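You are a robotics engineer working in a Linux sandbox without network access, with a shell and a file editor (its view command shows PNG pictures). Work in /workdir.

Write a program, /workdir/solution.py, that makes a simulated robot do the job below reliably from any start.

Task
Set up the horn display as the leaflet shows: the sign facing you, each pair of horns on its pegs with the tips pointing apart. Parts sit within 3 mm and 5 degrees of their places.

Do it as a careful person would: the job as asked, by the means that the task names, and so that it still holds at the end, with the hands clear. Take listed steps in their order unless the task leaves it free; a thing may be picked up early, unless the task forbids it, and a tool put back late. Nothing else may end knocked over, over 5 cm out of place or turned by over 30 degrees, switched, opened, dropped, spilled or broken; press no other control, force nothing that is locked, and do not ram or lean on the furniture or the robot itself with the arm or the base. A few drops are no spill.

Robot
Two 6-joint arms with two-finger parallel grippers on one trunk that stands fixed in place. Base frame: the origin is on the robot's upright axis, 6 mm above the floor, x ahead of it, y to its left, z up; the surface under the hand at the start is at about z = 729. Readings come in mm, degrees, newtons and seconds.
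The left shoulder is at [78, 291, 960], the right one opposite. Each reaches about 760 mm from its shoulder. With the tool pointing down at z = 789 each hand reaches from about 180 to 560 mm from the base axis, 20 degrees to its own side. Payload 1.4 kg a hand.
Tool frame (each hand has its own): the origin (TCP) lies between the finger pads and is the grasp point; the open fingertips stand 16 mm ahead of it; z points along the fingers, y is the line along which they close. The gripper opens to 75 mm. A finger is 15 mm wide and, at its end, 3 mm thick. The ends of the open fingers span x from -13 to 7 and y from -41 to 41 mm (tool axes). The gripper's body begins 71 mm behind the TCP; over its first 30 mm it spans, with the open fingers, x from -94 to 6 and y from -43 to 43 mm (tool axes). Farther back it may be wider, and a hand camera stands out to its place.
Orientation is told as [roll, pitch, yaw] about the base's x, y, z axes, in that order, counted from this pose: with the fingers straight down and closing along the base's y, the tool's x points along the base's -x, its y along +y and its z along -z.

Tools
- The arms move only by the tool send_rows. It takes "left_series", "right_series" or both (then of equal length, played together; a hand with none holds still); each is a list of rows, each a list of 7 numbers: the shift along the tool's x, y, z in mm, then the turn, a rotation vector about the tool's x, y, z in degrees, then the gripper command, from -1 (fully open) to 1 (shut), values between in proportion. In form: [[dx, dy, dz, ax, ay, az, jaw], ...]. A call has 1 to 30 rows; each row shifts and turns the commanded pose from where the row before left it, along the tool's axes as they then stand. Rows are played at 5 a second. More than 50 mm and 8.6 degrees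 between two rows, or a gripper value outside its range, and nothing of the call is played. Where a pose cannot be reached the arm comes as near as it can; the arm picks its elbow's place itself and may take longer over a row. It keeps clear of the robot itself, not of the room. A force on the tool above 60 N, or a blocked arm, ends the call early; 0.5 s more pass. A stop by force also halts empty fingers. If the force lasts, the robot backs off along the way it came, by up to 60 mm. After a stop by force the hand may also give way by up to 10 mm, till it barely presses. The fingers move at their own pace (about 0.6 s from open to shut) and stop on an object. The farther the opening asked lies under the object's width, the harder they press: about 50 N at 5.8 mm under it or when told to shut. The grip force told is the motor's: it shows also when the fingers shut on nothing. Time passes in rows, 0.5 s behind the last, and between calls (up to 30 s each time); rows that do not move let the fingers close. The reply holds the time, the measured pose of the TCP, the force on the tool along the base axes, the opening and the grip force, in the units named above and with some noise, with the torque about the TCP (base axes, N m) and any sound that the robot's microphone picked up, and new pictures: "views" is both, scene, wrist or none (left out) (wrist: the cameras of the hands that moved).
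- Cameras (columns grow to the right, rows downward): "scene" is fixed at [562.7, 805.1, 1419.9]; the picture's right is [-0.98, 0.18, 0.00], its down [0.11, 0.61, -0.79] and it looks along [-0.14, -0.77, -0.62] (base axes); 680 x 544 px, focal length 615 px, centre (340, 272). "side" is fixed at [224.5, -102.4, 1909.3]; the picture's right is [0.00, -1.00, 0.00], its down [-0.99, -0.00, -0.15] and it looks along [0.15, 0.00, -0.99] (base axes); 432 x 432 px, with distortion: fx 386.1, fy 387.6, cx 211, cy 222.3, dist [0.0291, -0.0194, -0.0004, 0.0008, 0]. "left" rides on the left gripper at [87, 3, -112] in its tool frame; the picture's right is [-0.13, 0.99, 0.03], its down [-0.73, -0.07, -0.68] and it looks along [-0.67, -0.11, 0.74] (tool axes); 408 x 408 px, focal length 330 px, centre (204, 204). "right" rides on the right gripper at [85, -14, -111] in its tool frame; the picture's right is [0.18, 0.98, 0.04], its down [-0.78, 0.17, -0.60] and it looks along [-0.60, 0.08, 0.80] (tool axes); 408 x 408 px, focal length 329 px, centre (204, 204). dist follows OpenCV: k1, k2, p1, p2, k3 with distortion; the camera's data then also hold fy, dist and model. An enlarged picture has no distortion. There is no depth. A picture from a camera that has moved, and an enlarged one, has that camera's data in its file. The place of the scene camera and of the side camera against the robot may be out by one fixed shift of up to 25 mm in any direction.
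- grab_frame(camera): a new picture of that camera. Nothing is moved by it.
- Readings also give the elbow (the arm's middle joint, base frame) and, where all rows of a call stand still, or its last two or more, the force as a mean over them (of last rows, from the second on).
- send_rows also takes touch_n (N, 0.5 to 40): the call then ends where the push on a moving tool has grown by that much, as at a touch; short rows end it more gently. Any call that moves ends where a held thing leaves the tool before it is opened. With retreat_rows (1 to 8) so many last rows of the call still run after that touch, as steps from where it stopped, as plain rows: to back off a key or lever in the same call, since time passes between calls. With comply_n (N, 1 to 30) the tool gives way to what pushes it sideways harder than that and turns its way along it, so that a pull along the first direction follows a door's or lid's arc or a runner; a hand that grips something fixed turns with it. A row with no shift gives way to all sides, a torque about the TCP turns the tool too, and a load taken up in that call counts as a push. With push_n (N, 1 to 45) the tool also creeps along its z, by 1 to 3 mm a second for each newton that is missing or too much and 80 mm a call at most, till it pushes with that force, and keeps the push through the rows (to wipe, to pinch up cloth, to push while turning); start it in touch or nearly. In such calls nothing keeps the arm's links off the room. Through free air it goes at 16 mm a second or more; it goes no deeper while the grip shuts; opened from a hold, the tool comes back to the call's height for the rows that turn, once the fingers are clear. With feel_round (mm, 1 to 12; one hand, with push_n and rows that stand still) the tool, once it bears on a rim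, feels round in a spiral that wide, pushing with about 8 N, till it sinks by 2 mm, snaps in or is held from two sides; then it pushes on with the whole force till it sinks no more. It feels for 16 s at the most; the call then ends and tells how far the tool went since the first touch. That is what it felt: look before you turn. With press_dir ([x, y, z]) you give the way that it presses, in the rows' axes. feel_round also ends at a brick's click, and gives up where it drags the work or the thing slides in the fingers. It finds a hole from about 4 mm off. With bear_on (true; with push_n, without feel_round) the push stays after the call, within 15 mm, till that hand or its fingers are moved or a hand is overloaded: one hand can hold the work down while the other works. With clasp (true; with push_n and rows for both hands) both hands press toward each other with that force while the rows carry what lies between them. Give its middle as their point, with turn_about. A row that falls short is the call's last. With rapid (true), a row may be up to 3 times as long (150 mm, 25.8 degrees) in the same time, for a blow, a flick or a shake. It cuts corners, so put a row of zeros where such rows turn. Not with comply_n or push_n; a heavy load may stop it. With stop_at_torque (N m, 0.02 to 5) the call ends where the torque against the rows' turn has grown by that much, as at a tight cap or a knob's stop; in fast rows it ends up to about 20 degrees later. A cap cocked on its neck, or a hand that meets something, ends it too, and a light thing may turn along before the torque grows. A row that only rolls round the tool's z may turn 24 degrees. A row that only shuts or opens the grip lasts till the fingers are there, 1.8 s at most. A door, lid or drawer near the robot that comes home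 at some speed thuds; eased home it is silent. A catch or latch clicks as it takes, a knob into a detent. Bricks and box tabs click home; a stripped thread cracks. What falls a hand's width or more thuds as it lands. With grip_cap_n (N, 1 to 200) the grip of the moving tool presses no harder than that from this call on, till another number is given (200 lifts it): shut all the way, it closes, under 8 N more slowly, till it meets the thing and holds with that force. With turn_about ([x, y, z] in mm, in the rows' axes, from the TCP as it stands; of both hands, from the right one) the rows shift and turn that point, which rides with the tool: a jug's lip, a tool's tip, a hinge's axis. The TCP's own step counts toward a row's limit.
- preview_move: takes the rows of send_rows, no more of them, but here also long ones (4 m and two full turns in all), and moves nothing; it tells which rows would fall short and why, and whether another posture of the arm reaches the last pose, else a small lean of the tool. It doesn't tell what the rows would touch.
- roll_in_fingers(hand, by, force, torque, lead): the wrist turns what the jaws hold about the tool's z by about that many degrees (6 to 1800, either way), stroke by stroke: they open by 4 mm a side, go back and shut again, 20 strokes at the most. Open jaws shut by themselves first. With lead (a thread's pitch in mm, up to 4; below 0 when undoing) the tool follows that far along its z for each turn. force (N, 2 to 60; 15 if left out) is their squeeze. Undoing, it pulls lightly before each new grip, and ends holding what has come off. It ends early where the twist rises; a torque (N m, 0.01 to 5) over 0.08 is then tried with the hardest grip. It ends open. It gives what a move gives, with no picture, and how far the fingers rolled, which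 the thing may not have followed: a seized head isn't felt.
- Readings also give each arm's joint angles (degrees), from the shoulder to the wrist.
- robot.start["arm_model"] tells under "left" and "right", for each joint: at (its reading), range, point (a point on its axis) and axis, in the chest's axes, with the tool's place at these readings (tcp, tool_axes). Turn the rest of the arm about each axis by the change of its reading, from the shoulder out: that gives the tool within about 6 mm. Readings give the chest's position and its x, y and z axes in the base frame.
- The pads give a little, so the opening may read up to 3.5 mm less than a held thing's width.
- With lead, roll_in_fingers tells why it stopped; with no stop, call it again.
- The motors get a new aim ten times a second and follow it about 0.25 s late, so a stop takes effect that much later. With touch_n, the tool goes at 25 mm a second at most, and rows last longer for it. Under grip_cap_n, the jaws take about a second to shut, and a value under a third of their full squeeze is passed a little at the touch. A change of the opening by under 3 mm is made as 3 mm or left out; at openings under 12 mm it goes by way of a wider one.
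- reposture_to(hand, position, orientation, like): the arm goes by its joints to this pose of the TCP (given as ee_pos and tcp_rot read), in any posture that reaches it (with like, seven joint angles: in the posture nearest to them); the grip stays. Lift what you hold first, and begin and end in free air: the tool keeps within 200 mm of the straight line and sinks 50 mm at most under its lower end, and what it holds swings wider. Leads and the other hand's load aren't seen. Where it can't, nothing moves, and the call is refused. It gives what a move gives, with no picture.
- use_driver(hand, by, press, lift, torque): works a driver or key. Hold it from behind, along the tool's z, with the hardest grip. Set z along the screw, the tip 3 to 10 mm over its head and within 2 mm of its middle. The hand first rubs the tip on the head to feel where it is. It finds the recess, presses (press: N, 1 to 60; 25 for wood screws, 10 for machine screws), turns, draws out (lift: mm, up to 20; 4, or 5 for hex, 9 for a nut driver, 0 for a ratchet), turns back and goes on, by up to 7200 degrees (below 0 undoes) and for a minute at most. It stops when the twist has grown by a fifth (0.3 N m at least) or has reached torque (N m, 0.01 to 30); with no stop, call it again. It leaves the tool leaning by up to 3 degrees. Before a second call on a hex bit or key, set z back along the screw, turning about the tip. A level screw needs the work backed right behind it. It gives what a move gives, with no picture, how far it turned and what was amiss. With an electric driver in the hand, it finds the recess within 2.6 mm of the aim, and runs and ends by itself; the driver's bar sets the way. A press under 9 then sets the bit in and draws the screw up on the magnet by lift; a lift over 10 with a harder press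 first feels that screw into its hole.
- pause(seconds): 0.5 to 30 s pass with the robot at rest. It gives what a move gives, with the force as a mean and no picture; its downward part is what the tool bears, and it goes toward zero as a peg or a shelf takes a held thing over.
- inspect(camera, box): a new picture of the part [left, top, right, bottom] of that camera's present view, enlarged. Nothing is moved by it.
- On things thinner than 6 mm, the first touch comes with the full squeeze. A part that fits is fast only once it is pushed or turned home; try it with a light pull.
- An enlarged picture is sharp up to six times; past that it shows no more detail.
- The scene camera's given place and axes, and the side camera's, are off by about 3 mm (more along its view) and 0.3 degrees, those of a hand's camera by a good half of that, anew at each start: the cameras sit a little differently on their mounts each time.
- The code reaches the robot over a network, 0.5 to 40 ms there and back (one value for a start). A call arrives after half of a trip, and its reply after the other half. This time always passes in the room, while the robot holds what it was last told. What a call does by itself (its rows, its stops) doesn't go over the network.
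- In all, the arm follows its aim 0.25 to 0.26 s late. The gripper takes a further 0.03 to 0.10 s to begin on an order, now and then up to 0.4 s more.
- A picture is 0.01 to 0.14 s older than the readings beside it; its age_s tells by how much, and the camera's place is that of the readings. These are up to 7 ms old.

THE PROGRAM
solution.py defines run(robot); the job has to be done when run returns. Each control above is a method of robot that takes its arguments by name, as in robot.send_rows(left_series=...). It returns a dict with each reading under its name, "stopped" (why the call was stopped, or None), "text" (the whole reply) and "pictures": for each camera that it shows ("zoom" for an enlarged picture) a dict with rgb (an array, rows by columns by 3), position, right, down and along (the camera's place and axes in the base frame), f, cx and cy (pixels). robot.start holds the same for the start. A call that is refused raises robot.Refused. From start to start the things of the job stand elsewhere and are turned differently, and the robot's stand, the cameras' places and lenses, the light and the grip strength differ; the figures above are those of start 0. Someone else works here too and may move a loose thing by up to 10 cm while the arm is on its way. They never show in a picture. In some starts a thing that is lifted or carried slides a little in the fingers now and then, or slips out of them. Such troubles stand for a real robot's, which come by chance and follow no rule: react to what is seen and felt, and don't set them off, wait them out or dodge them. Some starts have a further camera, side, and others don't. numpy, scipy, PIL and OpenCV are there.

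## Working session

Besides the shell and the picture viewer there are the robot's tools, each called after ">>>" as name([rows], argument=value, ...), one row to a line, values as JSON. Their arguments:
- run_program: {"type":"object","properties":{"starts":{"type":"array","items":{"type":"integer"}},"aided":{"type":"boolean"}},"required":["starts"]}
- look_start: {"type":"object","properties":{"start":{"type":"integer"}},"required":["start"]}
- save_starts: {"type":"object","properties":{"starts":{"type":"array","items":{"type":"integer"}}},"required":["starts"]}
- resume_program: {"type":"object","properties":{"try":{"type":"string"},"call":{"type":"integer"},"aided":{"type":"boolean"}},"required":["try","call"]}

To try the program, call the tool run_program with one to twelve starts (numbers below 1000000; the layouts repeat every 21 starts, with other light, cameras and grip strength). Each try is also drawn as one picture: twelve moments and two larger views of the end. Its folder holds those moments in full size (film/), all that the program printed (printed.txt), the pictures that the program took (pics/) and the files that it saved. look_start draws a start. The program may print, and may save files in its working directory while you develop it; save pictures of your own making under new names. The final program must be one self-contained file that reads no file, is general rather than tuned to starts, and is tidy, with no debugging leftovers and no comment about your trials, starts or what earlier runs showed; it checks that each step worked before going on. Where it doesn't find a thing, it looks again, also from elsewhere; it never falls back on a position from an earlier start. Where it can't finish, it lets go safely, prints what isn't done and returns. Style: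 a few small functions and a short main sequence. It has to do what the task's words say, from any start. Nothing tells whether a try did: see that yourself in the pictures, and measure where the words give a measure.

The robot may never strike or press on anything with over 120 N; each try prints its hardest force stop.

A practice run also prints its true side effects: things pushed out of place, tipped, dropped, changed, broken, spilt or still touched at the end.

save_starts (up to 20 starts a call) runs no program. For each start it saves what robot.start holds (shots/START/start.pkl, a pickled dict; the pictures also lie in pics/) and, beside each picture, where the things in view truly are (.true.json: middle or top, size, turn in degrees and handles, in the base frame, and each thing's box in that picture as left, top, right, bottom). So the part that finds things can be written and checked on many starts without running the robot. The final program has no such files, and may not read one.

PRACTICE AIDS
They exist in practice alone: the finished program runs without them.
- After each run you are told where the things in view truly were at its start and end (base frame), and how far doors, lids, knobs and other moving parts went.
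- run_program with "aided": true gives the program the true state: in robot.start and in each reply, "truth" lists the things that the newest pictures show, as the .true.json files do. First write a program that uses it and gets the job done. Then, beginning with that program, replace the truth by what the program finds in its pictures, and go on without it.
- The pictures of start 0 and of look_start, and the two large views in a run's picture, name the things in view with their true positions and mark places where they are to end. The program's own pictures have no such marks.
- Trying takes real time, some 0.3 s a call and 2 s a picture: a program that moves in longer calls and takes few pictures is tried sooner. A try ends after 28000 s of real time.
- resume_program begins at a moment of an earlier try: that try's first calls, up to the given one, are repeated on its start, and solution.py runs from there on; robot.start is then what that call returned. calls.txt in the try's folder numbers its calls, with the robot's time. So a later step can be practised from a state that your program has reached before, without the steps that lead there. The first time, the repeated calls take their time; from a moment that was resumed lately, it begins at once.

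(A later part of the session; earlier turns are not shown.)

>>> run_program(starts=[113,115,119,108,110,124,118,125], aided=true)

```text
start 113: the program ran to its end; ended at 706 s after 714 calls; force stops 0; side effects: none; picture: runs/029_start113/film.png
truly, at the start (base frame, mm): stepped side middle [478.0, -38.0, 827.0], turned 78.0 degrees; peg shelf middle [287.0, -26.0, 765.0], turned 78.0 degrees; stepped side middle [395.0, -414.0, 827.0], turned 78.0 degrees; peg shelf middle [216.0, -345.0, 765.0], turned 78.0 degrees; stall sign middle [306.0, -197.0, 784.0], turned 78.0 degrees; black stall horn middle [443.0, 98.0, 780.0], turned -88.0 degrees; black stall horn middle [401.0, -657.0, 770.0], turned 103.0 degrees; gold stall horn middle [334.0, 308.0, 748.0], turned -120.0 degrees; gold stall horn middle [228.0, -568.0, 780.0], turned -57.0 degrees; red stall horn middle [584.0, 134.0, 780.0], turned -173.0 degrees; red stall horn middle [546.0, 57.0, 780.0], turned -157.0 degrees; green stall horn middle [167.0, -520.0, 780.0], turned -137.0 degrees; green stall horn middle [440.0, 278.0, 748.0], turned -99.0 degrees; white stall horn middle [395.0, -574.0, 780.0], turned 26.0 degrees; white stall horn middle [396.0, -451.0, 780.0], turned -140.0 degrees; blue stall horn middle [341.0, -646.0, 770.0], turned 156.0 degrees
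truly, at the end (base frame, mm): stepped side middle [426.0, -353.0, 832.0], turned -102.0 degrees; peg shelf middle [413.0, -220.0, 811.0], turned 77.0 degrees; stepped side middle [481.0, -105.0, 832.0], turned -102.0 degrees; peg shelf middle [466.0, -232.0, 855.0], turned -102.0 degrees; stall sign middle [505.0, -240.0, 914.0], turned 78.0 degrees; black stall horn middle [443.0, 98.0, 780.0], turned -88.0 degrees; black stall horn middle [401.0, -657.0, 770.0], turned 103.0 degrees; gold stall horn middle [334.0, 308.0, 748.0], turned -120.0 degrees; gold stall horn middle [228.0, -568.0, 780.0], turned -57.0 degrees; red stall horn middle [584.0, 134.0, 780.0], turned -173.0 degrees; red stall horn middle [546.0, 57.0, 780.0], turned -157.0 degrees; green stall horn middle [167.0, -520.0, 780.0], turned -137.0 degrees; green stall horn middle [440.0, 278.0, 748.0], turned -99.0 degrees; white stall horn middle [395.0, -574.0, 780.0], turned 26.0 degrees; white stall horn middle [396.0, -451.0, 780.0], turned -140.0 degrees; blue stall horn middle [341.0, -646.0, 770.0], turned 156.0 degrees
At the sign: test drop.
Giving up: dev stop.
Not done: left black horn, right gold horn, right black horn, left gold horn, left red horn, right green horn, right red horn, left green horn, left white horn, right blue horn, right white horn, left blue horn.
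calls 714 real 1314 cpu 172 MB 347

start 115: the program ran to its end; ended at 550 s after 671 calls; force stops 0; side effects: none; picture: runs/029_start115/film.png
truly, at the start (base frame, mm): stepped side middle [561.0, 257.0, 837.0], turned 101.0 degrees; peg shelf middle [364.0, 213.0, 773.0], turned 99.0 degrees; stepped side middle [635.0, -133.0, 837.0], turned 101.0 degrees; peg shelf middle [438.0, -140.0, 773.0], turned 101.0 degrees; stall sign middle [463.0, 37.0, 792.0], turned 101.0 degrees; black stall horn middle [307.0, 416.0, 789.0], turned 100.0 degrees; black stall horn middle [475.0, -328.0, 789.0], turned -125.0 degrees; gold stall horn middle [736.0, -295.0, 789.0], turned -48.0 degrees; gold stall horn middle [679.0, -330.0, 789.0], turned 69.0 degrees; blue stall horn middle [441.0, 369.0, 789.0], turned 63.0 degrees; blue stall horn middle [604.0, 449.0, 789.0], turned 106.0 degrees; green stall horn middle [658.0, 331.0, 778.0], turned 28.0 degrees; green stall horn middle [436.0, 290.0, 789.0], turned -15.0 degrees; white stall horn middle [551.0, -359.0, 789.0], turned 126.0 degrees; white stall horn middle [421.0, 426.0, 789.0], turned 171.0 degrees; red stall horn middle [531.0, -183.0, 789.0], turned 26.0 degrees
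truly, at the end (base frame, mm): stepped side middle [666.0, -100.0, 779.0], turned 117.0 degrees; peg shelf middle [364.0, 213.0, 773.0], turned 99.0 degrees; stepped side middle [591.0, 194.0, 842.0], turned -79.0 degrees; peg shelf middle [438.0, -140.0, 773.0], turned 101.0 degrees; stall sign middle [463.0, 37.0, 792.0], turned 101.0 degrees; black stall horn middle [307.0, 416.0, 789.0], turned 100.0 degrees; black stall horn middle [475.0, -328.0, 789.0], turned -125.0 degrees; gold stall horn middle [736.0, -295.0, 789.0], turned -48.0 degrees; gold stall horn middle [679.0, -330.0, 789.0], turned 69.0 degrees; blue stall horn middle [441.0, 369.0, 789.0], turned 63.0 degrees; blue stall horn middle [604.0, 449.0, 789.0], turned 106.0 degrees; green stall horn middle [658.0, 331.0, 778.0], turned 28.0 degrees; green stall horn middle [436.0, 290.0, 789.0], turned -15.0 degrees; white stall horn middle [551.0, -359.0, 789.0], turned 126.0 degrees; white stall horn middle [421.0, 426.0, 789.0], turned 171.0 degrees; red stall horn middle [531.0, -183.0, 789.0], turned 26.0 degrees
At the right side: the right arm was stopped (stopped in row 17 (right hand): the held thing left the tool; the commanded pose is now the measured one).
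At the right side: no way was found to handle the side.
At the right side: no way was found to handle the side.
At the right side: no way was found to handle the side.
At the right side: no way was found to handle the side.
At the right side: no way was found to handle the side.
At the right side: no way was found to handle the side.
At the right side: no way was found to handle the side.
At the right side: no way was found to handle the side.
At the right side: no way was found to handle the side.
At the right side: no way was found to handle the side.
At the right side: no way was found to handle the side.
At the right side: no way was found to handle the side.
At the right side: no way was found to handle the side.
At the right side: no way was found to handle the side.
At the right side: no way was found to handle the side.
At the right side: no way was found to handle the side.
At the right side: no way was found to handle the side.
At the right side: no way was found to handle the side.
At the right side: no way was found to handle the side.
At the right side: no way was found to handle the side.
At the right side: no way was found to handle the side.
At the right side: no way was found to handle the side.
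At the right side: no way was found to handle the side.
At the right side: no way was found to handle the side.
At the right side: no way was found to handle the side.
At the right side: no way was found to handle the side.
At the right side: no way was found to handle the side.
At the right side: no way was found to handle the side.
At the right side: no way was found to handle the side.
At the right side: no way was found to handle the side.
At the right side: no way was found to handle the side.
At the right side: no way was found to handle the side.
At the right side: no way was found to handle the side.
At the right side: no way was found to handle the side.
Not done: right side, lower shelf, upper shelf, sign, left black horn, right gold horn, right black horn, left gold horn, left blue horn, right green horn, right blue horn, left green horn, left white horn, right red horn, right white horn, left red horn.
calls 671 real 1060 cpu 176 MB 197

start 119: the program ran to its end; ended at 760 s after 736 calls; force stops 0; side effects: ds sign on the floor; picture: runs/029_start119/film.png
truly, at the start (base frame, mm): stepped side middle [550.0, 170.0, 823.0], turned 90.0 degrees; peg shelf middle [345.0, 155.0, 759.0], turned 93.0 degrees; stepped side middle [568.0, -199.0, 823.0], turned 92.0 degrees; peg shelf middle [357.0, -168.0, 759.0], turned 98.0 degrees; stall sign middle [422.0, -5.0, 778.0], turned 92.0 degrees; black stall horn middle [744.0, 386.0, 741.0], turned -11.0 degrees; black stall horn middle [346.0, 374.0, 774.0], turned -41.0 degrees; gold stall horn middle [387.0, -385.0, 774.0], turned -87.0 degrees; gold stall horn middle [497.0, -407.0, 774.0], turned 64.0 degrees; red stall horn middle [561.0, 253.0, 774.0], turned 171.0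 degrees; red stall horn middle [484.0, 390.0, 774.0], turned 72.0 degrees; green stall horn middle [521.0, -361.0, 774.0], turned -140.0 degrees; green stall horn middle [588.0, -313.0, 774.0], turned 134.0 degrees; white stall horn middle [612.0, 361.0, 774.0], turned -75.0 degrees; white stall horn middle [452.0, -238.0, 774.0], turned 84.0 degrees; blue stall horn middle [758.0, -422.0, 741.0], turned 5.0 degrees
truly, at the end (base frame, mm): stepped side middle [594.0, 128.0, 828.0], turned -83.0 degrees; peg shelf middle [397.0, -13.0, 764.0], turned 107.0 degrees; stepped side middle [627.0, -132.0, 826.0], turned -83.0 degrees; peg shelf middle [624.0, 0.0, 851.0], turned 97.0 degrees; stall sign middle [195.0, -389.0, -2.0], turned -56.0 degrees; black stall horn middle [744.0, 386.0, 741.0], turned -11.0 degrees; black stall horn middle [346.0, 374.0, 774.0], turned -41.0 degrees; gold stall horn middle [387.0, -385.0, 774.0], turned -87.0 degrees; gold stall horn middle [497.0, -407.0, 774.0], turned 64.0 degrees; red stall horn middle [561.0, 253.0, 774.0], turned 171.0 degrees; red stall horn middle [484.0, 390.0, 774.0], turned 72.0 degrees; green stall horn middle [521.0, -361.0, 774.0], turned -140.0 degrees; green stall horn middle [588.0, -313.0, 774.0], turned 134.0 degrees; white stall horn middle [612.0, 361.0, 774.0], turned -75.0 degrees; white stall horn middle [508.0, -226.0, 774.0], turned 75.0 degrees; blue stall horn middle [758.0, -422.0, 741.0], turned 5.0 degrees
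At the right side: test drop.
At the right side: the side has slid in the fingers.
At the sign: test drop.
At the sign: the sign is not where it should be.
At the sign: the sign is not where it should be.
At the sign: the sign is not where it should be.
At the sign: the sign is not where it should be.
At the sign: the sign is not where it should be.
At the sign: the sign is not where it should be.
At the sign: the sign is not where it should be.
At the sign: the sign is not where it should be.
At the sign: the right arm was stopped (stopped in row 8 (right hand): the arm was blocked; the commanded pose is now the measured one).
At the sign: the right arm was stopped (stopped in row 8 (right hand): the arm was blocked; the commanded pose is now the measured one).
At the sign: the sign is not where it should be.
Giving up: dev stop.
Not done: sign, left black horn, right gold horn, right black horn, left gold horn, left red horn, right green horn, right red horn, left green horn, left white horn, right blue horn, right white horn, left blue horn.
calls 736 real 1586 cpu 188 MB 214

start 108: the program ran to its end; ended at 609 s after 573 calls; force stops 0; side effects: none; picture: runs/029_start108/film.png
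truly, at the start (base frame, mm): stepped side middle [490.0, 98.0, 829.0], turned 90.0 degrees; peg shelf middle [295.0, 69.0, 767.0], turned 82.0 degrees; stepped side middle [428.0, -291.0, 829.0], turned 79.0 degrees; peg shelf middle [250.0, -257.0, 767.0], turned 82.0 degrees; stall sign middle [346.0, -84.0, 785.0], turned 82.0 degrees; black stall horn middle [365.0, 106.0, 782.0], turned 81.0 degrees; black stall horn middle [533.0, 178.0, 782.0], turned -60.0 degrees; red stall horn middle [340.0, -502.0, 782.0], turned -104.0 degrees; red stall horn middle [564.0, 297.0, 771.0], turned -143.0 degrees; gold stall horn middle [506.0, -415.0, 782.0], turned -141.0 degrees; gold stall horn middle [476.0, -488.0, 782.0], turned -73.0 degrees; green stall horn middle [317.0, -355.0, 782.0], turned -92.0 degrees; green stall horn middle [383.0, -341.0, 782.0], turned -107.0 degrees; white stall horn middle [486.0, 248.0, 782.0], turned 173.0 degrees; white stall horn middle [440.0, 185.0, 782.0], turned 173.0 degrees; blue stall horn middle [272.0, -564.0, 750.0], turned -60.0 degrees
truly, at the end (base frame, mm): stepped side middle [497.0, 5.0, 834.0], turned -98.0 degrees; peg shelf middle [438.0, -116.0, 814.0], turned 82.0 degrees; stepped side middle [462.0, -249.0, 834.0], turned -98.0 degrees; peg shelf middle [492.0, -124.0, 857.0], turned 82.0 degrees; stall sign middle [532.0, -128.0, 917.0], turned -98.0 degrees; black stall horn middle [365.0, 106.0, 782.0], turned 81.0 degrees; black stall horn middle [533.0, 178.0, 782.0], turned -60.0 degrees; red stall horn middle [340.0, -502.0, 782.0], turned -104.0 degrees; red stall horn middle [564.0, 297.0, 771.0], turned -143.0 degrees; gold stall horn middle [506.0, -415.0, 782.0], turned -141.0 degrees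; gold stall horn middle [476.0, -488.0, 782.0], turned -73.0 degrees; green stall horn middle [317.0, -355.0, 782.0], turned -92.0 degrees; green stall horn middle [383.0, -341.0, 782.0], turned -107.0 degrees; white stall horn middle [486.0, 248.0, 782.0], turned 173.0 degrees; white stall horn middle [440.0, 185.0, 782.0], turned 173.0 degrees; blue stall horn middle [272.0, -564.0, 750.0], turned -60.0 degrees
At the sign: test drop.
At the sign: the sign has slid in the fingers.
Giving up: dev stop.
Not done: left black horn, right red horn, right black horn, left red horn, left gold horn, right green horn, right gold horn, left green horn, left white horn, right blue horn, right white horn, left blue horn.
calls 573 real 1210 cpu 142 MB 213

start 110: the program ran to its end; ended at 861 s after 831 calls; force stops 0; side effects: none; picture: runs/029_start110/film.png
truly, at the start (base frame, mm): stepped side middle [508.0, -9.0, 823.0], turned 80.0 degrees; peg shelf middle [318.0, -4.0, 762.0], turned 80.0 degrees; stepped side middle [420.0, -408.0, 823.0], turned 88.0 degrees; peg shelf middle [260.0, -323.0, 762.0], turned 80.0 degrees; stall sign middle [344.0, -173.0, 780.0], turned 80.0 degrees; black stall horn middle [374.0, 170.0, 777.0], turned 18.0 degrees; black stall horn middle [445.0, -621.0, 767.0], turned -34.0 degrees; red stall horn middle [494.0, -542.0, 777.0], turned 59.0 degrees; red stall horn middle [212.0, -528.0, 777.0], turned 130.0 degrees; blue stall horn middle [365.0, -577.0, 777.0], turned -16.0 degrees; blue stall horn middle [398.0, 37.0, 777.0], turned -26.0 degrees; green stall horn middle [317.0, -345.0, 777.0], turned -164.0 degrees; green stall horn middle [594.0, 270.0, 745.0], turned -178.0 degrees;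 white stall horn middle [519.0, 179.0, 777.0], turned 169.0 degrees; white stall horn middle [430.0, 190.0, 777.0], turned 84.0 degrees; gold stall horn middle [305.0, -447.0, 777.0], turned -88.0 degrees
truly, at the end (base frame, mm): stepped side middle [574.0, -42.0, 830.0], turned -72.0 degrees; peg shelf middle [574.0, -175.0, 808.0], turned 108.0 degrees; stepped side middle [653.0, -281.0, 821.0], turned -72.0 degrees; peg shelf middle [627.0, -159.0, 847.0], turned -72.0 degrees; stall sign middle [289.0, -545.0, 780.0], turned -146.0 degrees; black stall horn middle [374.0, 171.0, 777.0], turned 18.0 degrees; black stall horn middle [445.0, -621.0, 767.0], turned -34.0 degrees; red stall horn middle [494.0, -542.0, 777.0], turned 59.0 degrees; red stall horn middle [212.0, -528.0, 777.0], turned 130.0 degrees; blue stall horn middle [364.0, -577.0, 777.0], turned -13.0 degrees; blue stall horn middle [398.0, 37.0, 777.0], turned -26.0 degrees; green stall horn middle [317.0, -345.0, 777.0], turned -164.0 degrees; green stall horn middle [594.0, 270.0, 745.0], turned -178.0 degrees; white stall horn middle [519.0, 179.0, 777.0], turned 169.0 degrees; white stall horn middle [430.0, 190.0, 777.0], turned 84.0 degrees; gold stall horn middle [305.0, -447.0, 777.0], turned -88.0 degrees
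At the left side: test drop.
At the right side: something is in the way of the right hand.
At the right side: something is in the way of the right hand.
At the sign: test drop.
At the sign: the sign has slid in the fingers.
At the sign: the sign is not where it should be.
At the sign: the sign is not where it should be.
At the sign: the sign is not where it should be.
At the sign: the sign is not where it should be.
At the sign: the sign is not where it should be.
At the sign: the sign is not where it should be.
At the sign: the sign is not where it should be.
At the sign: the sign is not where it should be.
At the sign: the sign has slid in the fingers.
At the sign: the place for the sign is not where it should be.
Giving up: dev stop.
Not done: sign, left black horn, right red horn, right black horn, left red horn, left blue horn, right green horn, right blue horn, left green horn, left white horn, right gold horn, right white horn, left gold horn.
calls 831 real 1637 cpu 211 MB 290

start 124: the program ran to its end; ended at 1865 s after 1108 calls; force stops 0; side effects: none; picture: runs/029_start124/film.png
truly, at the start (base frame, mm): stepped side middle [544.0, 156.0, 827.0], turned 89.0 degrees; peg shelf middle [355.0, 129.0, 765.0], turned 89.0 degrees; stepped side middle [540.0, -229.0, 827.0], turned 89.0 degrees; peg shelf middle [333.0, -189.0, 765.0], turned 88.0 degrees; stall sign middle [409.0, -35.0, 783.0], turned 89.0 degrees; black stall horn middle [620.0, 314.0, 780.0], turned -176.0 degrees; black stall horn middle [461.0, -429.0, 780.0], turned -15.0 degrees; blue stall horn middle [460.0, 205.0, 780.0], turned -37.0 degrees; blue stall horn middle [414.0, 401.0, 769.0], turned -27.0 degrees; red stall horn middle [383.0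, -460.0, 769.0], turned 42.0 degrees; red stall horn middle [528.0, 283.0, 780.0], turned -17.0 degrees; green stall horn middle [589.0, 201.0, 780.0], turned 102.0 degrees; green stall horn middle [496.0, -308.0, 780.0], turned 63.0 degrees; white stall horn middle [435.0, -305.0, 780.0], turned 45.0 degrees; white stall horn middle [619.0, -436.0, 780.0], turned 159.0 degrees; gold stall horn middle [548.0, 358.0, 780.0], turned 165.0 degrees
truly, at the end (base frame, mm): stepped side middle [373.0, 248.0, 769.0], turned -180.0 degrees; peg shelf middle [353.0, 130.0, 765.0], turned 90.0 degrees; stepped side middle [561.0, 91.0, 831.0], turned -91.0 degrees; peg shelf middle [333.0, -189.0, 765.0], turned 88.0 degrees; stall sign middle [409.0, -35.0, 783.0], turned 89.0 degrees; black stall horn middle [620.0, 314.0, 780.0], turned -176.0 degrees; black stall horn middle [461.0, -429.0, 780.0], turned -15.0 degrees; blue stall horn middle [483.0, 249.0, 758.0], turned -10.0 degrees; blue stall horn middle [414.0, 401.0, 769.0], turned -27.0 degrees; red stall horn middle [383.0, -460.0, 769.0], turned 42.0 degrees; red stall horn middle [528.0, 283.0, 780.0], turned -17.0 degrees; green stall horn middle [589.0, 201.0, 780.0], turned 102.0 degrees; green stall horn middle [496.0, -308.0, 780.0], turned 63.0 degrees; white stall horn middle [435.0, -305.0, 780.0], turned 45.0 degrees; white stall horn middle [619.0, -436.0, 780.0], turned 159.0 degrees; gold stall horn middle [548.0, 358.0, 780.0], turned 165.0 degrees
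At the right side: the left arm was stopped (stopped in row 4 (left hand): the held thing left the tool; the commanded pose is now the measured one).
Not found: 1 of the side parts.
Not found: 1 of the side parts.
Not found: 1 of the side parts.
Not done: right side, lower shelf, upper shelf, sign, left black horn, right blue horn, right black horn, left blue horn, left red horn, right green horn, right red horn, left green horn, left white horn, right gold horn, right white horn, left gold horn.
calls 1108 real 2239 cpu 406 MB 198

start 118: the program ran to its end; ended at 745 s after 737 calls; force stops 0; side effects: none; picture: runs/029_start118/film.png
truly, at the start (base frame, mm): stepped side middle [480.0, 92.0, 826.0], turned 87.0 degrees; peg shelf middle [296.0, 73.0, 767.0], turned 87.0 degrees; stepped side middle [463.0, -279.0, 826.0], turned 87.0 degrees; peg shelf middle [294.0, -240.0, 767.0], turned 88.0 degrees; stall sign middle [343.0, -88.0, 784.0], turned 87.0 degrees; black stall horn middle [533.0, 332.0, 771.0], turned -126.0 degrees; black stall horn middle [484.0, 218.0, 781.0], turned -133.0 degrees; blue stall horn middle [376.0, 130.0, 781.0], turned -91.0 degrees; blue stall horn middle [378.0, -369.0, 781.0], turned 48.0 degrees; red stall horn middle [435.0, -449.0, 781.0], turned -175.0 degrees; red stall horn middle [442.0, -323.0, 781.0], turned -178.0 degrees; green stall horn middle [318.0, 378.0, 750.0], turned 39.0 degrees; green stall horn middle [569.0, 183.0, 781.0], turned 103.0 degrees; white stall horn middle [282.0, -493.0, 771.0], turned -78.0 degrees; white stall horn middle [513.0, -556.0, 750.0], turned -139.0 degrees; gold stall horn middle [368.0, 376.0, 750.0], turned -120.0 degrees
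truly, at the end (base frame, mm): stepped side middle [494.0, 29.0, 831.0], turned -93.0 degrees; peg shelf middle [500.0, -94.0, 853.0], turned 88.0 degrees; stepped side middle [483.0, -216.0, 831.0], turned -93.0 degrees; peg shelf middle [449.0, -92.0, 811.0], turned 87.0 degrees; stall sign middle [540.0, -96.0, 911.0], turned 87.0 degrees; black stall horn middle [533.0, 332.0, 771.0], turned -126.0 degrees; black stall horn middle [484.0, 218.0, 781.0], turned -133.0 degrees; blue stall horn middle [376.0, 130.0, 781.0], turned -91.0 degrees; blue stall horn middle [378.0, -369.0, 781.0], turned 48.0 degrees; red stall horn middle [435.0, -449.0, 781.0], turned -175.0 degrees; red stall horn middle [442.0, -323.0, 781.0], turned -178.0 degrees; green stall horn middle [318.0, 378.0, 750.0], turned 39.0 degrees; green stall horn middle [569.0, 183.0, 781.0], turned 103.0 degrees; white stall horn middle [282.0, -493.0, 771.0], turned -78.0 degrees; white stall horn middle [513.0, -556.0, 750.0], turned -139.0 degrees; gold stall horn middle [368.0, 376.0, 750.0], turned -120.0 degrees
At the lower shelf: test drop.
At the sign: test drop.
Giving up: dev stop.
Not done: left black horn, right blue horn, right black horn, left blue horn, left red horn, right green horn, right red horn, left green horn, left white horn, right gold horn, right white horn, left gold horn.
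calls 737 real 1386 cpu 180 MB 263

start 125: the program ran to its end; ended at 605 s after 785 calls; force stops 0; side effects: none; picture: runs/029_start125/film.png
truly, at the start (base frame, mm): stepped side middle [541.0, 181.0, 812.0], turned 85.0 degrees; peg shelf middle [363.0, 161.0, 753.0], turned 81.0 degrees; stepped side middle [550.0, -168.0, 813.0], turned -89.0 degrees; peg shelf middle [352.0, -150.0, 753.0], turned 89.0 degrees; stall sign middle [418.0, 17.0, 771.0], turned 91.0 degrees; black stall horn middle [503.0, -310.0, 767.0], turned 129.0 degrees; black stall horn middle [663.0, -316.0, 757.0], turned 137.0 degrees; gold stall horn middle [509.0, 359.0, 767.0], turned -42.0 degrees; gold stall horn middle [574.0, -263.0, 767.0], turned -151.0 degrees; red stall horn middle [437.0, -176.0, 767.0], turned -36.0 degrees; red stall horn middle [564.0, 434.0, 757.0], turned 95.0 degrees; green stall horn middle [375.0, 368.0, 767.0], turned -7.0 degrees; green stall horn middle [658.0, 292.0, 757.0], turned -125.0 degrees; white stall horn middle [379.0, -353.0, 767.0], turned -61.0 degrees; white stall horn middle [500.0, -409.0, 757.0], turned -178.0 degrees; blue stall horn middle [587.0, 253.0, 767.0], turned 127.0 degrees
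truly, at the end (base frame, mm): stepped side middle [563.0, 141.0, 817.0], turned -89.0 degrees; peg shelf middle [524.0, 19.0, 797.0], turned 91.0 degrees; stepped side middle [566.0, -104.0, 817.0], turned -90.0 degrees; peg shelf middle [320.0, -141.0, 744.0], turned 91.0 degrees; stall sign middle [418.0, 17.0, 771.0], turned 91.0 degrees; black stall horn middle [503.0, -310.0, 767.0], turned 129.0 degrees; black stall horn middle [663.0, -316.0, 757.0], turned 137.0 degrees; gold stall horn middle [509.0, 359.0, 767.0], turned -42.0 degrees; gold stall horn middle [574.0, -263.0, 767.0], turned -151.0 degrees; red stall horn middle [437.0, -176.0, 767.0], turned -36.0 degrees; red stall horn middle [564.0, 434.0, 757.0], turned 95.0 degrees; green stall horn middle [375.0, 368.0, 767.0], turned -7.0 degrees; green stall horn middle [658.0, 292.0, 757.0], turned -125.0 degrees; white stall horn middle [379.0, -353.0, 767.0], turned -61.0 degrees; white stall horn middle [500.0, -409.0, 757.0], turned -178.0 degrees; blue stall horn middle [587.0, 253.0, 767.0], turned 127.0 degrees
At the lower shelf: test drop.
At the upper shelf: no way was found to handle the shelf.
At the upper shelf: no way was found to handle the shelf.
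At the upper shelf: no way was found to handle the shelf.
At the upper shelf: no way was found to handle the shelf.
At the upper shelf: no way was found to handle the shelf.
At the upper shelf: no way was found to handle the shelf.
At the upper shelf: no way was found to handle the shelf.
At the upper shelf: no way was found to handle the shelf.
At the upper shelf: no way was found to handle the shelf.
At the upper shelf: no way was found to handle the shelf.
At the upper shelf: no way was found to handle the shelf.
At the upper shelf: no way was found to handle the shelf.
At the upper shelf: no way was found to handle the shelf.
At the upper shelf: no way was found to handle the shelf.
At the upper shelf: no way was found to handle the shelf.
At the upper shelf: no way was found to handle the shelf.
At the upper shelf: no way was found to handle the shelf.
At the upper shelf: no way was found to handle the shelf.
At the upper shelf: no way was found to handle the shelf.
At the upper shelf: no way was found to handle the shelf.
At the upper shelf: no way was found to handle the shelf.
At the upper shelf: no way was found to handle the shelf.
At the upper shelf: no way was found to handle the shelf.
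At the upper shelf: no way was found to handle the shelf.
Giving up: dev stop.
Not done: upper shelf, sign, left black horn, right gold horn, right black horn, left gold horn, left red horn, right green horn, right red horn, left green horn, left white horn, right blue horn, right white horn, left blue horn.
calls 785 real 1151 cpu 162 MB 230
```

```bash
cd /workdir && ls && wc -l src/*.py && cat lg.sh && cat build.sh && ls -d */029* 2>/dev/null | head -20
```

```text
__pycache__
bench.py
build.sh
cal.py
cases.py
dev.py
devwrap.py
dm.py
dr.py
end.pkl
exp1.py
exp10.py
exp11.py
exp12.py
exp13.py
exp2.py
exp3.py
exp4.py
exp5.py
exp6.py
exp7.py
exp8.py
exp9.py
explib.py
held.py
lag.py
lg.sh
looks.py
mont.py
old
p6.sh
pics
recs.py
rr.py
runs
selfdata.py
shots
solution.py
src
src_026
src_027
src_028
start0
state44.pkl
stiff.py
sub.py
t1.py
t2.py
t20.py
t21.py
t3.py
t30.py
t31.py
t32.py
t33.py
t34.py
t35.py
t4.py
t5.py
t6.py
t7.py
t8.py
t9.py
tmp
tr.py
truth.py
   325 src/act.py
   180 src/arm.py
   153 src/calib.py
   202 src/cell.py
    67 src/geom.py
    58 src/hand.py
    12 src/head.py
    50 src/kin.py
   125 src/main.py
   288 src/plan.py
   254 src/shapes.py
   322 src/survey.py
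   250 src/vision.py
   148 src/watch.py
  2434 total
# lg.sh RUN FROM TO [exclude-regex]
awk -v a=$2 -v b=$3 '{n=substr($1,2)+0} n>=a&&n<=b' runs/$1/log.txt | grep -v -E "${4:-NOTHING}" | sed -E 's/\.0\b//g; s/\. /  /g; s/\.\]/]/g; s/, /,/g; s/\[ +/[/g; s/ +/ /g; s/\b0\././g' | cut -c1-150
#!/bin/bash
# build.sh EXP.py : development build; build.sh alone : final build
cd /workdir
F=""; for m in head geom kin shapes vision hand arm cell calib survey plan watch act main; do [ -f src/$m.py ] && F="$F src/$m.py"; done
if [ -z "$1" ]; then cat $F | grep -v -E '^\s*(log\(|show\(|if .*: log\(|else: log\()' > solution.py; else (echo "import os;os.environ.update(OPENBLAS_NUM_THREADS=str(1))"; cat $F; echo "_run=globals().get('run')"; cat devwrap.py "$@") > solution.py; fi
python -m py_compile solution.py && wc -l solution.py
runs/029_start108
runs/029_start110
runs/029_start113
runs/029_start115
runs/029_start118
runs/029_start119
runs/029_start124
runs/029_start125
```

```bash
cd /workdir && diff -ru src_028 src | head -400
```

```text
diff -ru src_028/act.py src/act.py
--- src_028/act.py	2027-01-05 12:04:52.390988738 +0000
+++ src/act.py	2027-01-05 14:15:51.545987064 +0000
@@ -64,7 +64,8 @@
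 
 def take(cell, arm, thing, grip):
     reach_for(cell, arm, thing, grip)
-    arm.send(np.tile(offset(grip.aside, np.eye(4)) / 3, (3, 1)), grip.width + 1)
+    across = np.r_[Y, 0, 0, 0]
+    arm.send(offset(grip.aside, np.eye(4)) / 3 * np.repeat([across, 1 - across], 3, 0), grip.width + 1)
     arm.set_jaw(0)
     log('grip', arm.opening, grip.width, offset(thing.world @ grip.pose, arm.tool.T), ft(arm))
     if not grip.width - 4 < arm.opening < grip.width + 5:
@@ -306,6 +307,8 @@
 
 
 def carry_out(cell, thing, move):
+    if not move.arm:
+        raise Trouble(f"no way was found to handle the {thing.kind}")
     log('==', move.how, move.cost, move.arm.hand, thing.kind, thing.colour, move.grip.pose[:3, 3], 10 * move.grip.pose[:3, 2], rotvec(move.grip.tilt))
     if move.how == "mount" and thing.kind == "horn" and not thing.parent and sits(thing, move.target, 25):
         return turn_on_peg(cell, move.arm, thing, move.grip, move.target)
diff -ru src_028/calib.py src/calib.py
--- src_028/calib.py	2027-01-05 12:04:52.390974428 +0000
+++ src/calib.py	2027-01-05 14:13:15.052535621 +0000
@@ -9,32 +9,38 @@
 
 
 def find_base(cell):
-    """The base's rough pose, from the fixed cameras or else from the hands'."""
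+    """The base's rough pose, from the fixed cameras or else from the hands'; one view tells little about its distance."""
     shape, bench = base_shape(), pose((500, 0, 760))
     tiles, stances = tiling(bench, (-160, 160), (-340, 340), 8), spun(np.eye(4), range(-28, 29, 4))
     spots = [None] * len(cell.cameras) + [(0, y, 0) for y in (100, -100, 250, -250, 0, 0)]
     found = []
     for source, spot in zip(list(cell.cameras) + cell.arms * 3, spots):
         if spot is None or face(cell, source, apply(bench, [spot]), 480):
-            views = [cell.view(source, None if spot else tiles.reshape(-1, 3))]
-            found.append(best_fit(views, shape, search(views, shape, stances, tiles, spread=9), (8, 8, 20, 1, 1, 2)))
-            if found[-1][1] > 0.6:
+            view = cell.view(source, None if spot else tiles.reshape(-1, 3))
+            T, share = best_fit([view], shape, search([view], shape, stances, tiles, spread=9), (8, 8, 20, 1, 1, 2))
+            if share > 0.3:
+                sight = T[:3, 3] - view.eye
+                found.append((share, pose(T[:3, 3] + 0.7 * sight * (bench - T)[2, 3] / sight[2], rot(Z * heading(T)))))
+            if share > 0.6:
                 break
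             if spot:
                 rest(cell, source)
-    T, share = max(found, key=lambda pair: pair[1])
-    if share < 0.3:
+    if not found:
         raise Trouble("the base was not found")
-    cell.base = Frame(pose(T[:3, 3], rot(Z * heading(T))), shape, kind="base")
+    cell.base = Frame(max(found, key=lambda pair: pair[0])[1], shape, kind="base")
     cell.things, cell.mounted = [cell.base], [cell.base]
 
 
 def apparent_base(cell, view):
     """Where the base seems to be to a camera whose own pose is only roughly known."""
-    base = cell.base
-    stances, tiles = spun(pose(R=base.T[:3, :3]), range(-9, 10, 3)), tiling(base.T, (-60, 60), (-60, 60), 5)
-    guesses = [base.T] + search([view], base.shape, stances, tiles, spread=8, most=3)
-    return best_fit([view], base.shape, guesses, (6, 6, 12, 3, 3, 2), cell.things[1:])[0]
+    base, found = cell.base, []
+    stances, tiles = spun(pose(R=base.T[:3, :3]), range(-9, 10, 3)), tiling(base.T, (-80, 80), (-80, 80), 5)
+    for rise in (0, -25, 25, -50, 50):
+        guesses = [base.T] + search([view], base.shape, stances, tiles + rise * Z, spread=8, most=3)
+        found.append(best_fit([view], base.shape, guesses, (6, 6, 12, 3, 3, 2), cell.things[1:]))
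+        if found[-1][1] > 0.66:
+            break
+    return max(found, key=lambda pair: pair[1])[0]
 
 
 class Sighting:
@@ -106,15 +112,18 @@
 
 def calibrate_fixed_camera(cell, name):
     """Where a fixed camera truly is among the known things; it is given up if they can't be made out."""
-    views = [cell.view(name, thing.corners) for thing in cell.things[:6]]
-    pivot = Frame(cell.base.T)
-    camera = Frame(inv(apparent_base(cell, cell.view(name, cell.base.middle + 250 * SPHERE))) @ cell.cameras[name], parent=pivot)
-    for view in views:
-        view.camera = camera
-    for sigma in (loose(4, 1), loose(1.5, 0.3)):
-        marks = fit(views, cell.things, {pivot: sigma}, cell.things, 12)
-    cell.cameras[name] = camera.world
-    if marks.prod(1).sum() < 0.3 * marks[:, 1].sum() + 20:
+    views, told, found = [cell.view(name, thing.corners) for thing in cell.things[:6]], cell.cameras[name], []
+    seen = apparent_base(cell, cell.view(name, cell.base.middle + 250 * SPHERE))
+    for guess in (seen, pose(seen[:3, 3], cell.base.T[:3, :3])):
+        pivot = Frame(cell.base.T)
+        camera = Frame(inv(guess) @ told, parent=pivot)
+        for view in views:
+            view.camera = camera
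+        for sigma in (loose(8, 1), loose(4, 1), loose(1.5, 0.3)):
+            marks = fit(views, cell.things, {pivot: sigma}, cell.things, 12)
+        found.append((marks.prod(1).sum() / (marks[:, 1].sum() + 60), camera.world))
+    share, cell.cameras[name] = max(found, key=lambda pair: pair[0])
+    if share < 0.4 or norm(offset(told, cell.cameras[name])[3:]) > 2:
         del cell.cameras[name]
 
 
diff -ru src_028/cell.py src/cell.py
--- src_028/cell.py	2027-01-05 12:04:52.390944708 +0000
+++ src/cell.py	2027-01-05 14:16:58.309398539 +0000
@@ -139,7 +139,7 @@
     if abs(goal - arm.posture).max() > 0.7:
         router, fastest = Router(cell, arm, goal), 46
         stops = router.find()
-        if arm.held and arm.held.kind == "horn" and abs(goal - arm.posture).max() > 12:
+        if arm.held and abs(goal - arm.posture).max() > 12:
             stops, fastest = router.lowered(stops), 24
         postures, gaps = map(np.concatenate, zip(*(router.leg(a, b)[:2] for a, b in zip(stops, stops[1:]))))
         paces, end = np.clip(1.6 * ndimage.minimum_filter1d(gaps, 5), 14, fastest), len(postures) - short
diff -ru src_028/main.py src/main.py
--- src_028/main.py	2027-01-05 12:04:52.390867628 +0000
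+++ src/main.py	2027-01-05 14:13:15.054719164 +0000
@@ -37,7 +37,7 @@
             elif arm.jaw == 0 or clearance(carried(arm.tool.T, np.zeros((1, 4))), [thing]) < 20:
                 let_go(cell, arm, SPARE[thing.kind])
     follow_base(cell)
-    if thing in cell.things and not thing.parent and (thing.kind == "horn" or audit(cell, [thing])[0] < SURE):
+    if thing in cell.things and not thing.parent and (thing.kind == "horn" or audit(cell, [thing])[0] < CREDIBLE):
         look_for(cell, thing, 110)
 
 
@@ -65,9 +65,7 @@
             if not thing:
                 break
             try:
-                if move.arm:
-                    carry_out(cell, thing, move)
-                else: log('NO MOVE')
+                carry_out(cell, thing, move)
             except Trouble as trouble:
                 log('TROUBLE', trouble)
                 print(f"At the {place.name}: {trouble}.")
@@ -85,8 +83,7 @@
             move = cheapest(dearer(plan_set_down(cell, thing, arm, grips, arm, grips, poses), 9 * rank)
                             for rank, poses in enumerate(stances))
             with contextlib.suppress(Trouble):
-                if move.arm:
-                    carry_out(cell, thing, move)
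+                carry_out(cell, thing, move)
 
 
 def check_horns(cell, wanted):
diff -ru src_028/plan.py src/plan.py
--- src_028/plan.py	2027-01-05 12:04:52.390886228 +0000
+++ src/plan.py	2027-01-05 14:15:51.545874204 +0000
@@ -47,6 +47,16 @@
     return grips[grips.width < spot[3] + 4.5]
 
 
+def edge_pinches(cell, turns, side):
+    """Grips across the lying sign, which the jaws barely span: one finger goes down first and draws up to its edge."""
+    height, tip = SIGN_HEIGHT * cell.scale, np.array([0, side * FULL_OPEN / 2, 16])
+    spots = [(0, y, height / 2, min(height + 3, FULL_OPEN), 3 + (y / 50) ** 2) for y in range(-75, 76, 15)]
+    grips = grips_at(spots, turns, [middle + pitch for middle in (90, -90) for pitch in range(-20, 21, 10)], 14)
+    grips.pose = grips.pose @ pose(-side * (FULL_OPEN - height + 4) / 2 * Y)
+    grips.aside = pose(tip + 6 * side * Y, rot(5 * side * X)) @ pose(-tip)
+    return grips
+
+
 @functools.lru_cache(maxsize=None)
 def all_grips(cell, arm, kind, pinches=False):
     """The grips that fit a kind of part, cheaper where they hold it better; pinches are with the fingertips."""
@@ -59,7 +69,7 @@
                 grips_at([(NOTCH_X, 0, z, 27, 2.5) for z in (96, 112)] * k, along_x, fan, 12)]
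     elif kind == "sign":
         faces = [(0, y, z, SIGN_THICK, (y / 70) ** 2 + 0.3 * (z > 60)) for y in range(-132, 133, 12) for z in (30, 46, 56, 63)]
-        sets = [grips_at(faces * k, along_x, fan, 4)]
+        sets = [grips_at(faces * k, along_x, fan, 4)] + [edge_pinches(cell, along_z, side) for side in (1, -1) if pinches]
     elif kind == "shelf":
         edges = [(0, y, z, SHELF_WIDTH, (y / 50) ** 2) for y in range(-105, 106, 15) for z in (-4, -2)]
         faces = [(-17, y, -SHELF_THICK / 2, SHELF_THICK, (y / 70) ** 2 + 0.5) for y in range(-80, 81, 20)]
@@ -69,6 +79,7 @@
             sets.append(grips_at(edges * k, along_x, range(-60, 61, 5 if lean == 0 else 15), 9))
             sets[-1].aside = pose(9 * Z, rot(lean * sets[-1].pose[:, 1, :3])) @ pose(-9 * Z)
             sets[-1].cost += abs(lean) / 8
+        sets += [grips_at(edges * k, along_x, range(135, 226, 15), 12)] * pinches
     else:
         sets = [horn_grips(cell, height, 120, 7) for height in (12, 17, 24, 31)]
         sets += [horn_grips(cell, height, 156, depth) for height in (8, 18, 29, 42) for depth in (11, 14, 17) if pinches]
@@ -154,7 +165,7 @@
 def mounting(cell, arm, thing, T, grips):
     """The grips with which the thing can be put in its place."""
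     if thing.kind == "sign":
-        grips, T = usable(cell, arm, thing, T @ turn(-SIGN_ENTRY * Y), grips, 3), pose(-8 * Z) @ T
+        grips, T = usable(cell, arm, thing, T @ turn(-SIGN_ENTRY * Y), grips[grips.width < 10], 3), pose(-8 * Z) @ T
     if thing.kind in LEANS:
         return usable(cell, arm, thing, T, leaning(thing.kind, grips, -np.sign(T[0, 0])), 3)
     return usable(cell, arm, thing, T, grips)
@@ -263,7 +274,7 @@
     holders = [arm for arm in cell.arms if arm.held is thing]
     if holders:
         entries = [(arm, grip_list([inv(thing.T)], [arm.opening], [0])) for arm in holders]
-    elif thing.kind == "sign" and (abs(offset(goal[0], thing.T)) < (4, 20, 14, 4, 4, 4)).all():
+    elif thing.kind == "sign" and (abs(offset(goal[0], thing.T)) < (5, 20, 20, 5, 5, 5)).all():
         return plan_nudge(cell, thing, goal[0])
     else:
         entries = [(arm, ways_to_take(cell, arm, thing)) for arm in cell.arms]
diff -ru src_028/survey.py src/survey.py
--- src_028/survey.py	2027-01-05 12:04:52.391157598 +0000
+++ src/survey.py	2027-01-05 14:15:51.545280963 +0000
@@ -19,12 +19,15 @@
     return pose(-apply(stable, [HORN_BALANCE])[:, 0] * [1, 1, 0]) @ stable
 
 
-def stances_of(kind, shape):
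-    """The ways in which a part may stand or lie: for each, its poses and how far it may differ from them."""
-    upright, level, tipped = np.eye(3)[None], (2, 2, 2, 0.2, 0.2, 2), (2, 2, 4, 5, 5, 12)
+def stances_of(kind, shape, fallen=False):
+    """The ways in which a part may stand, lie or have fallen: for each, its poses and how far it may differ from them."""
     if kind == "horn":
-        return [(spun(np.eye(4), range(0, 360, 15)), (1.5, 1.5, 1.5, 0.2, 0.2, 6)), (spun(lying(shape), range(0, 360, 15)), tipped)]
-    return [(spun(resting(shape, upright, 8.0 * (kind == "shelf")), np.linspace(0, 360 if kind == "side" else 180, 60, False)), level)]
+        return [(spun(np.eye(4), range(0, 360, 15)), (1.5, 1.5, 1.5, 0.2, 0.2, 6)),
+                (spun(lying(shape), range(0, 360, 15)), (2, 2, 4, 5, 5, 12))]
+    delivered = resting(shape, np.eye(3)[None], 8.0 * (kind == "shelf"))
+    ways = [(spun(delivered, np.linspace(0, 360 if kind == "side" else 180, 60, False)), (2, 2, 2, 0.2, 0.2, 2))]
+    falls = {"side": np.outer((90, -90), X), "sign": np.outer((90, -90), Y), "shelf": np.outer((0, 158, 90), Y)}[kind]
+    return ways + [(spun(resting(shape, R[None], 6.0), range(0, 360, 3)), (4, 4, 6, 6, 6, 6)) for R in rot(falls) if fallen]
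 
 
 def nearest_views(cell, views, thing, most=6):
@@ -61,7 +64,7 @@
 def candidates(cell, views, kind, tiles, wanted, variants=1):
     """Parts of a kind that the views show apart from the known things, the surest first, with their marks."""
     shape, found, chosen = cell.shape(kind), [], []
-    for stances, sigma in stances_of(kind, shape):
+    for stances, sigma in stances_of(kind, shape, bool(cell.mishaps)):
         sure = [thing for mark, thing in chosen if mark > SURE]
         if len(sure) >= wanted:
             break
```

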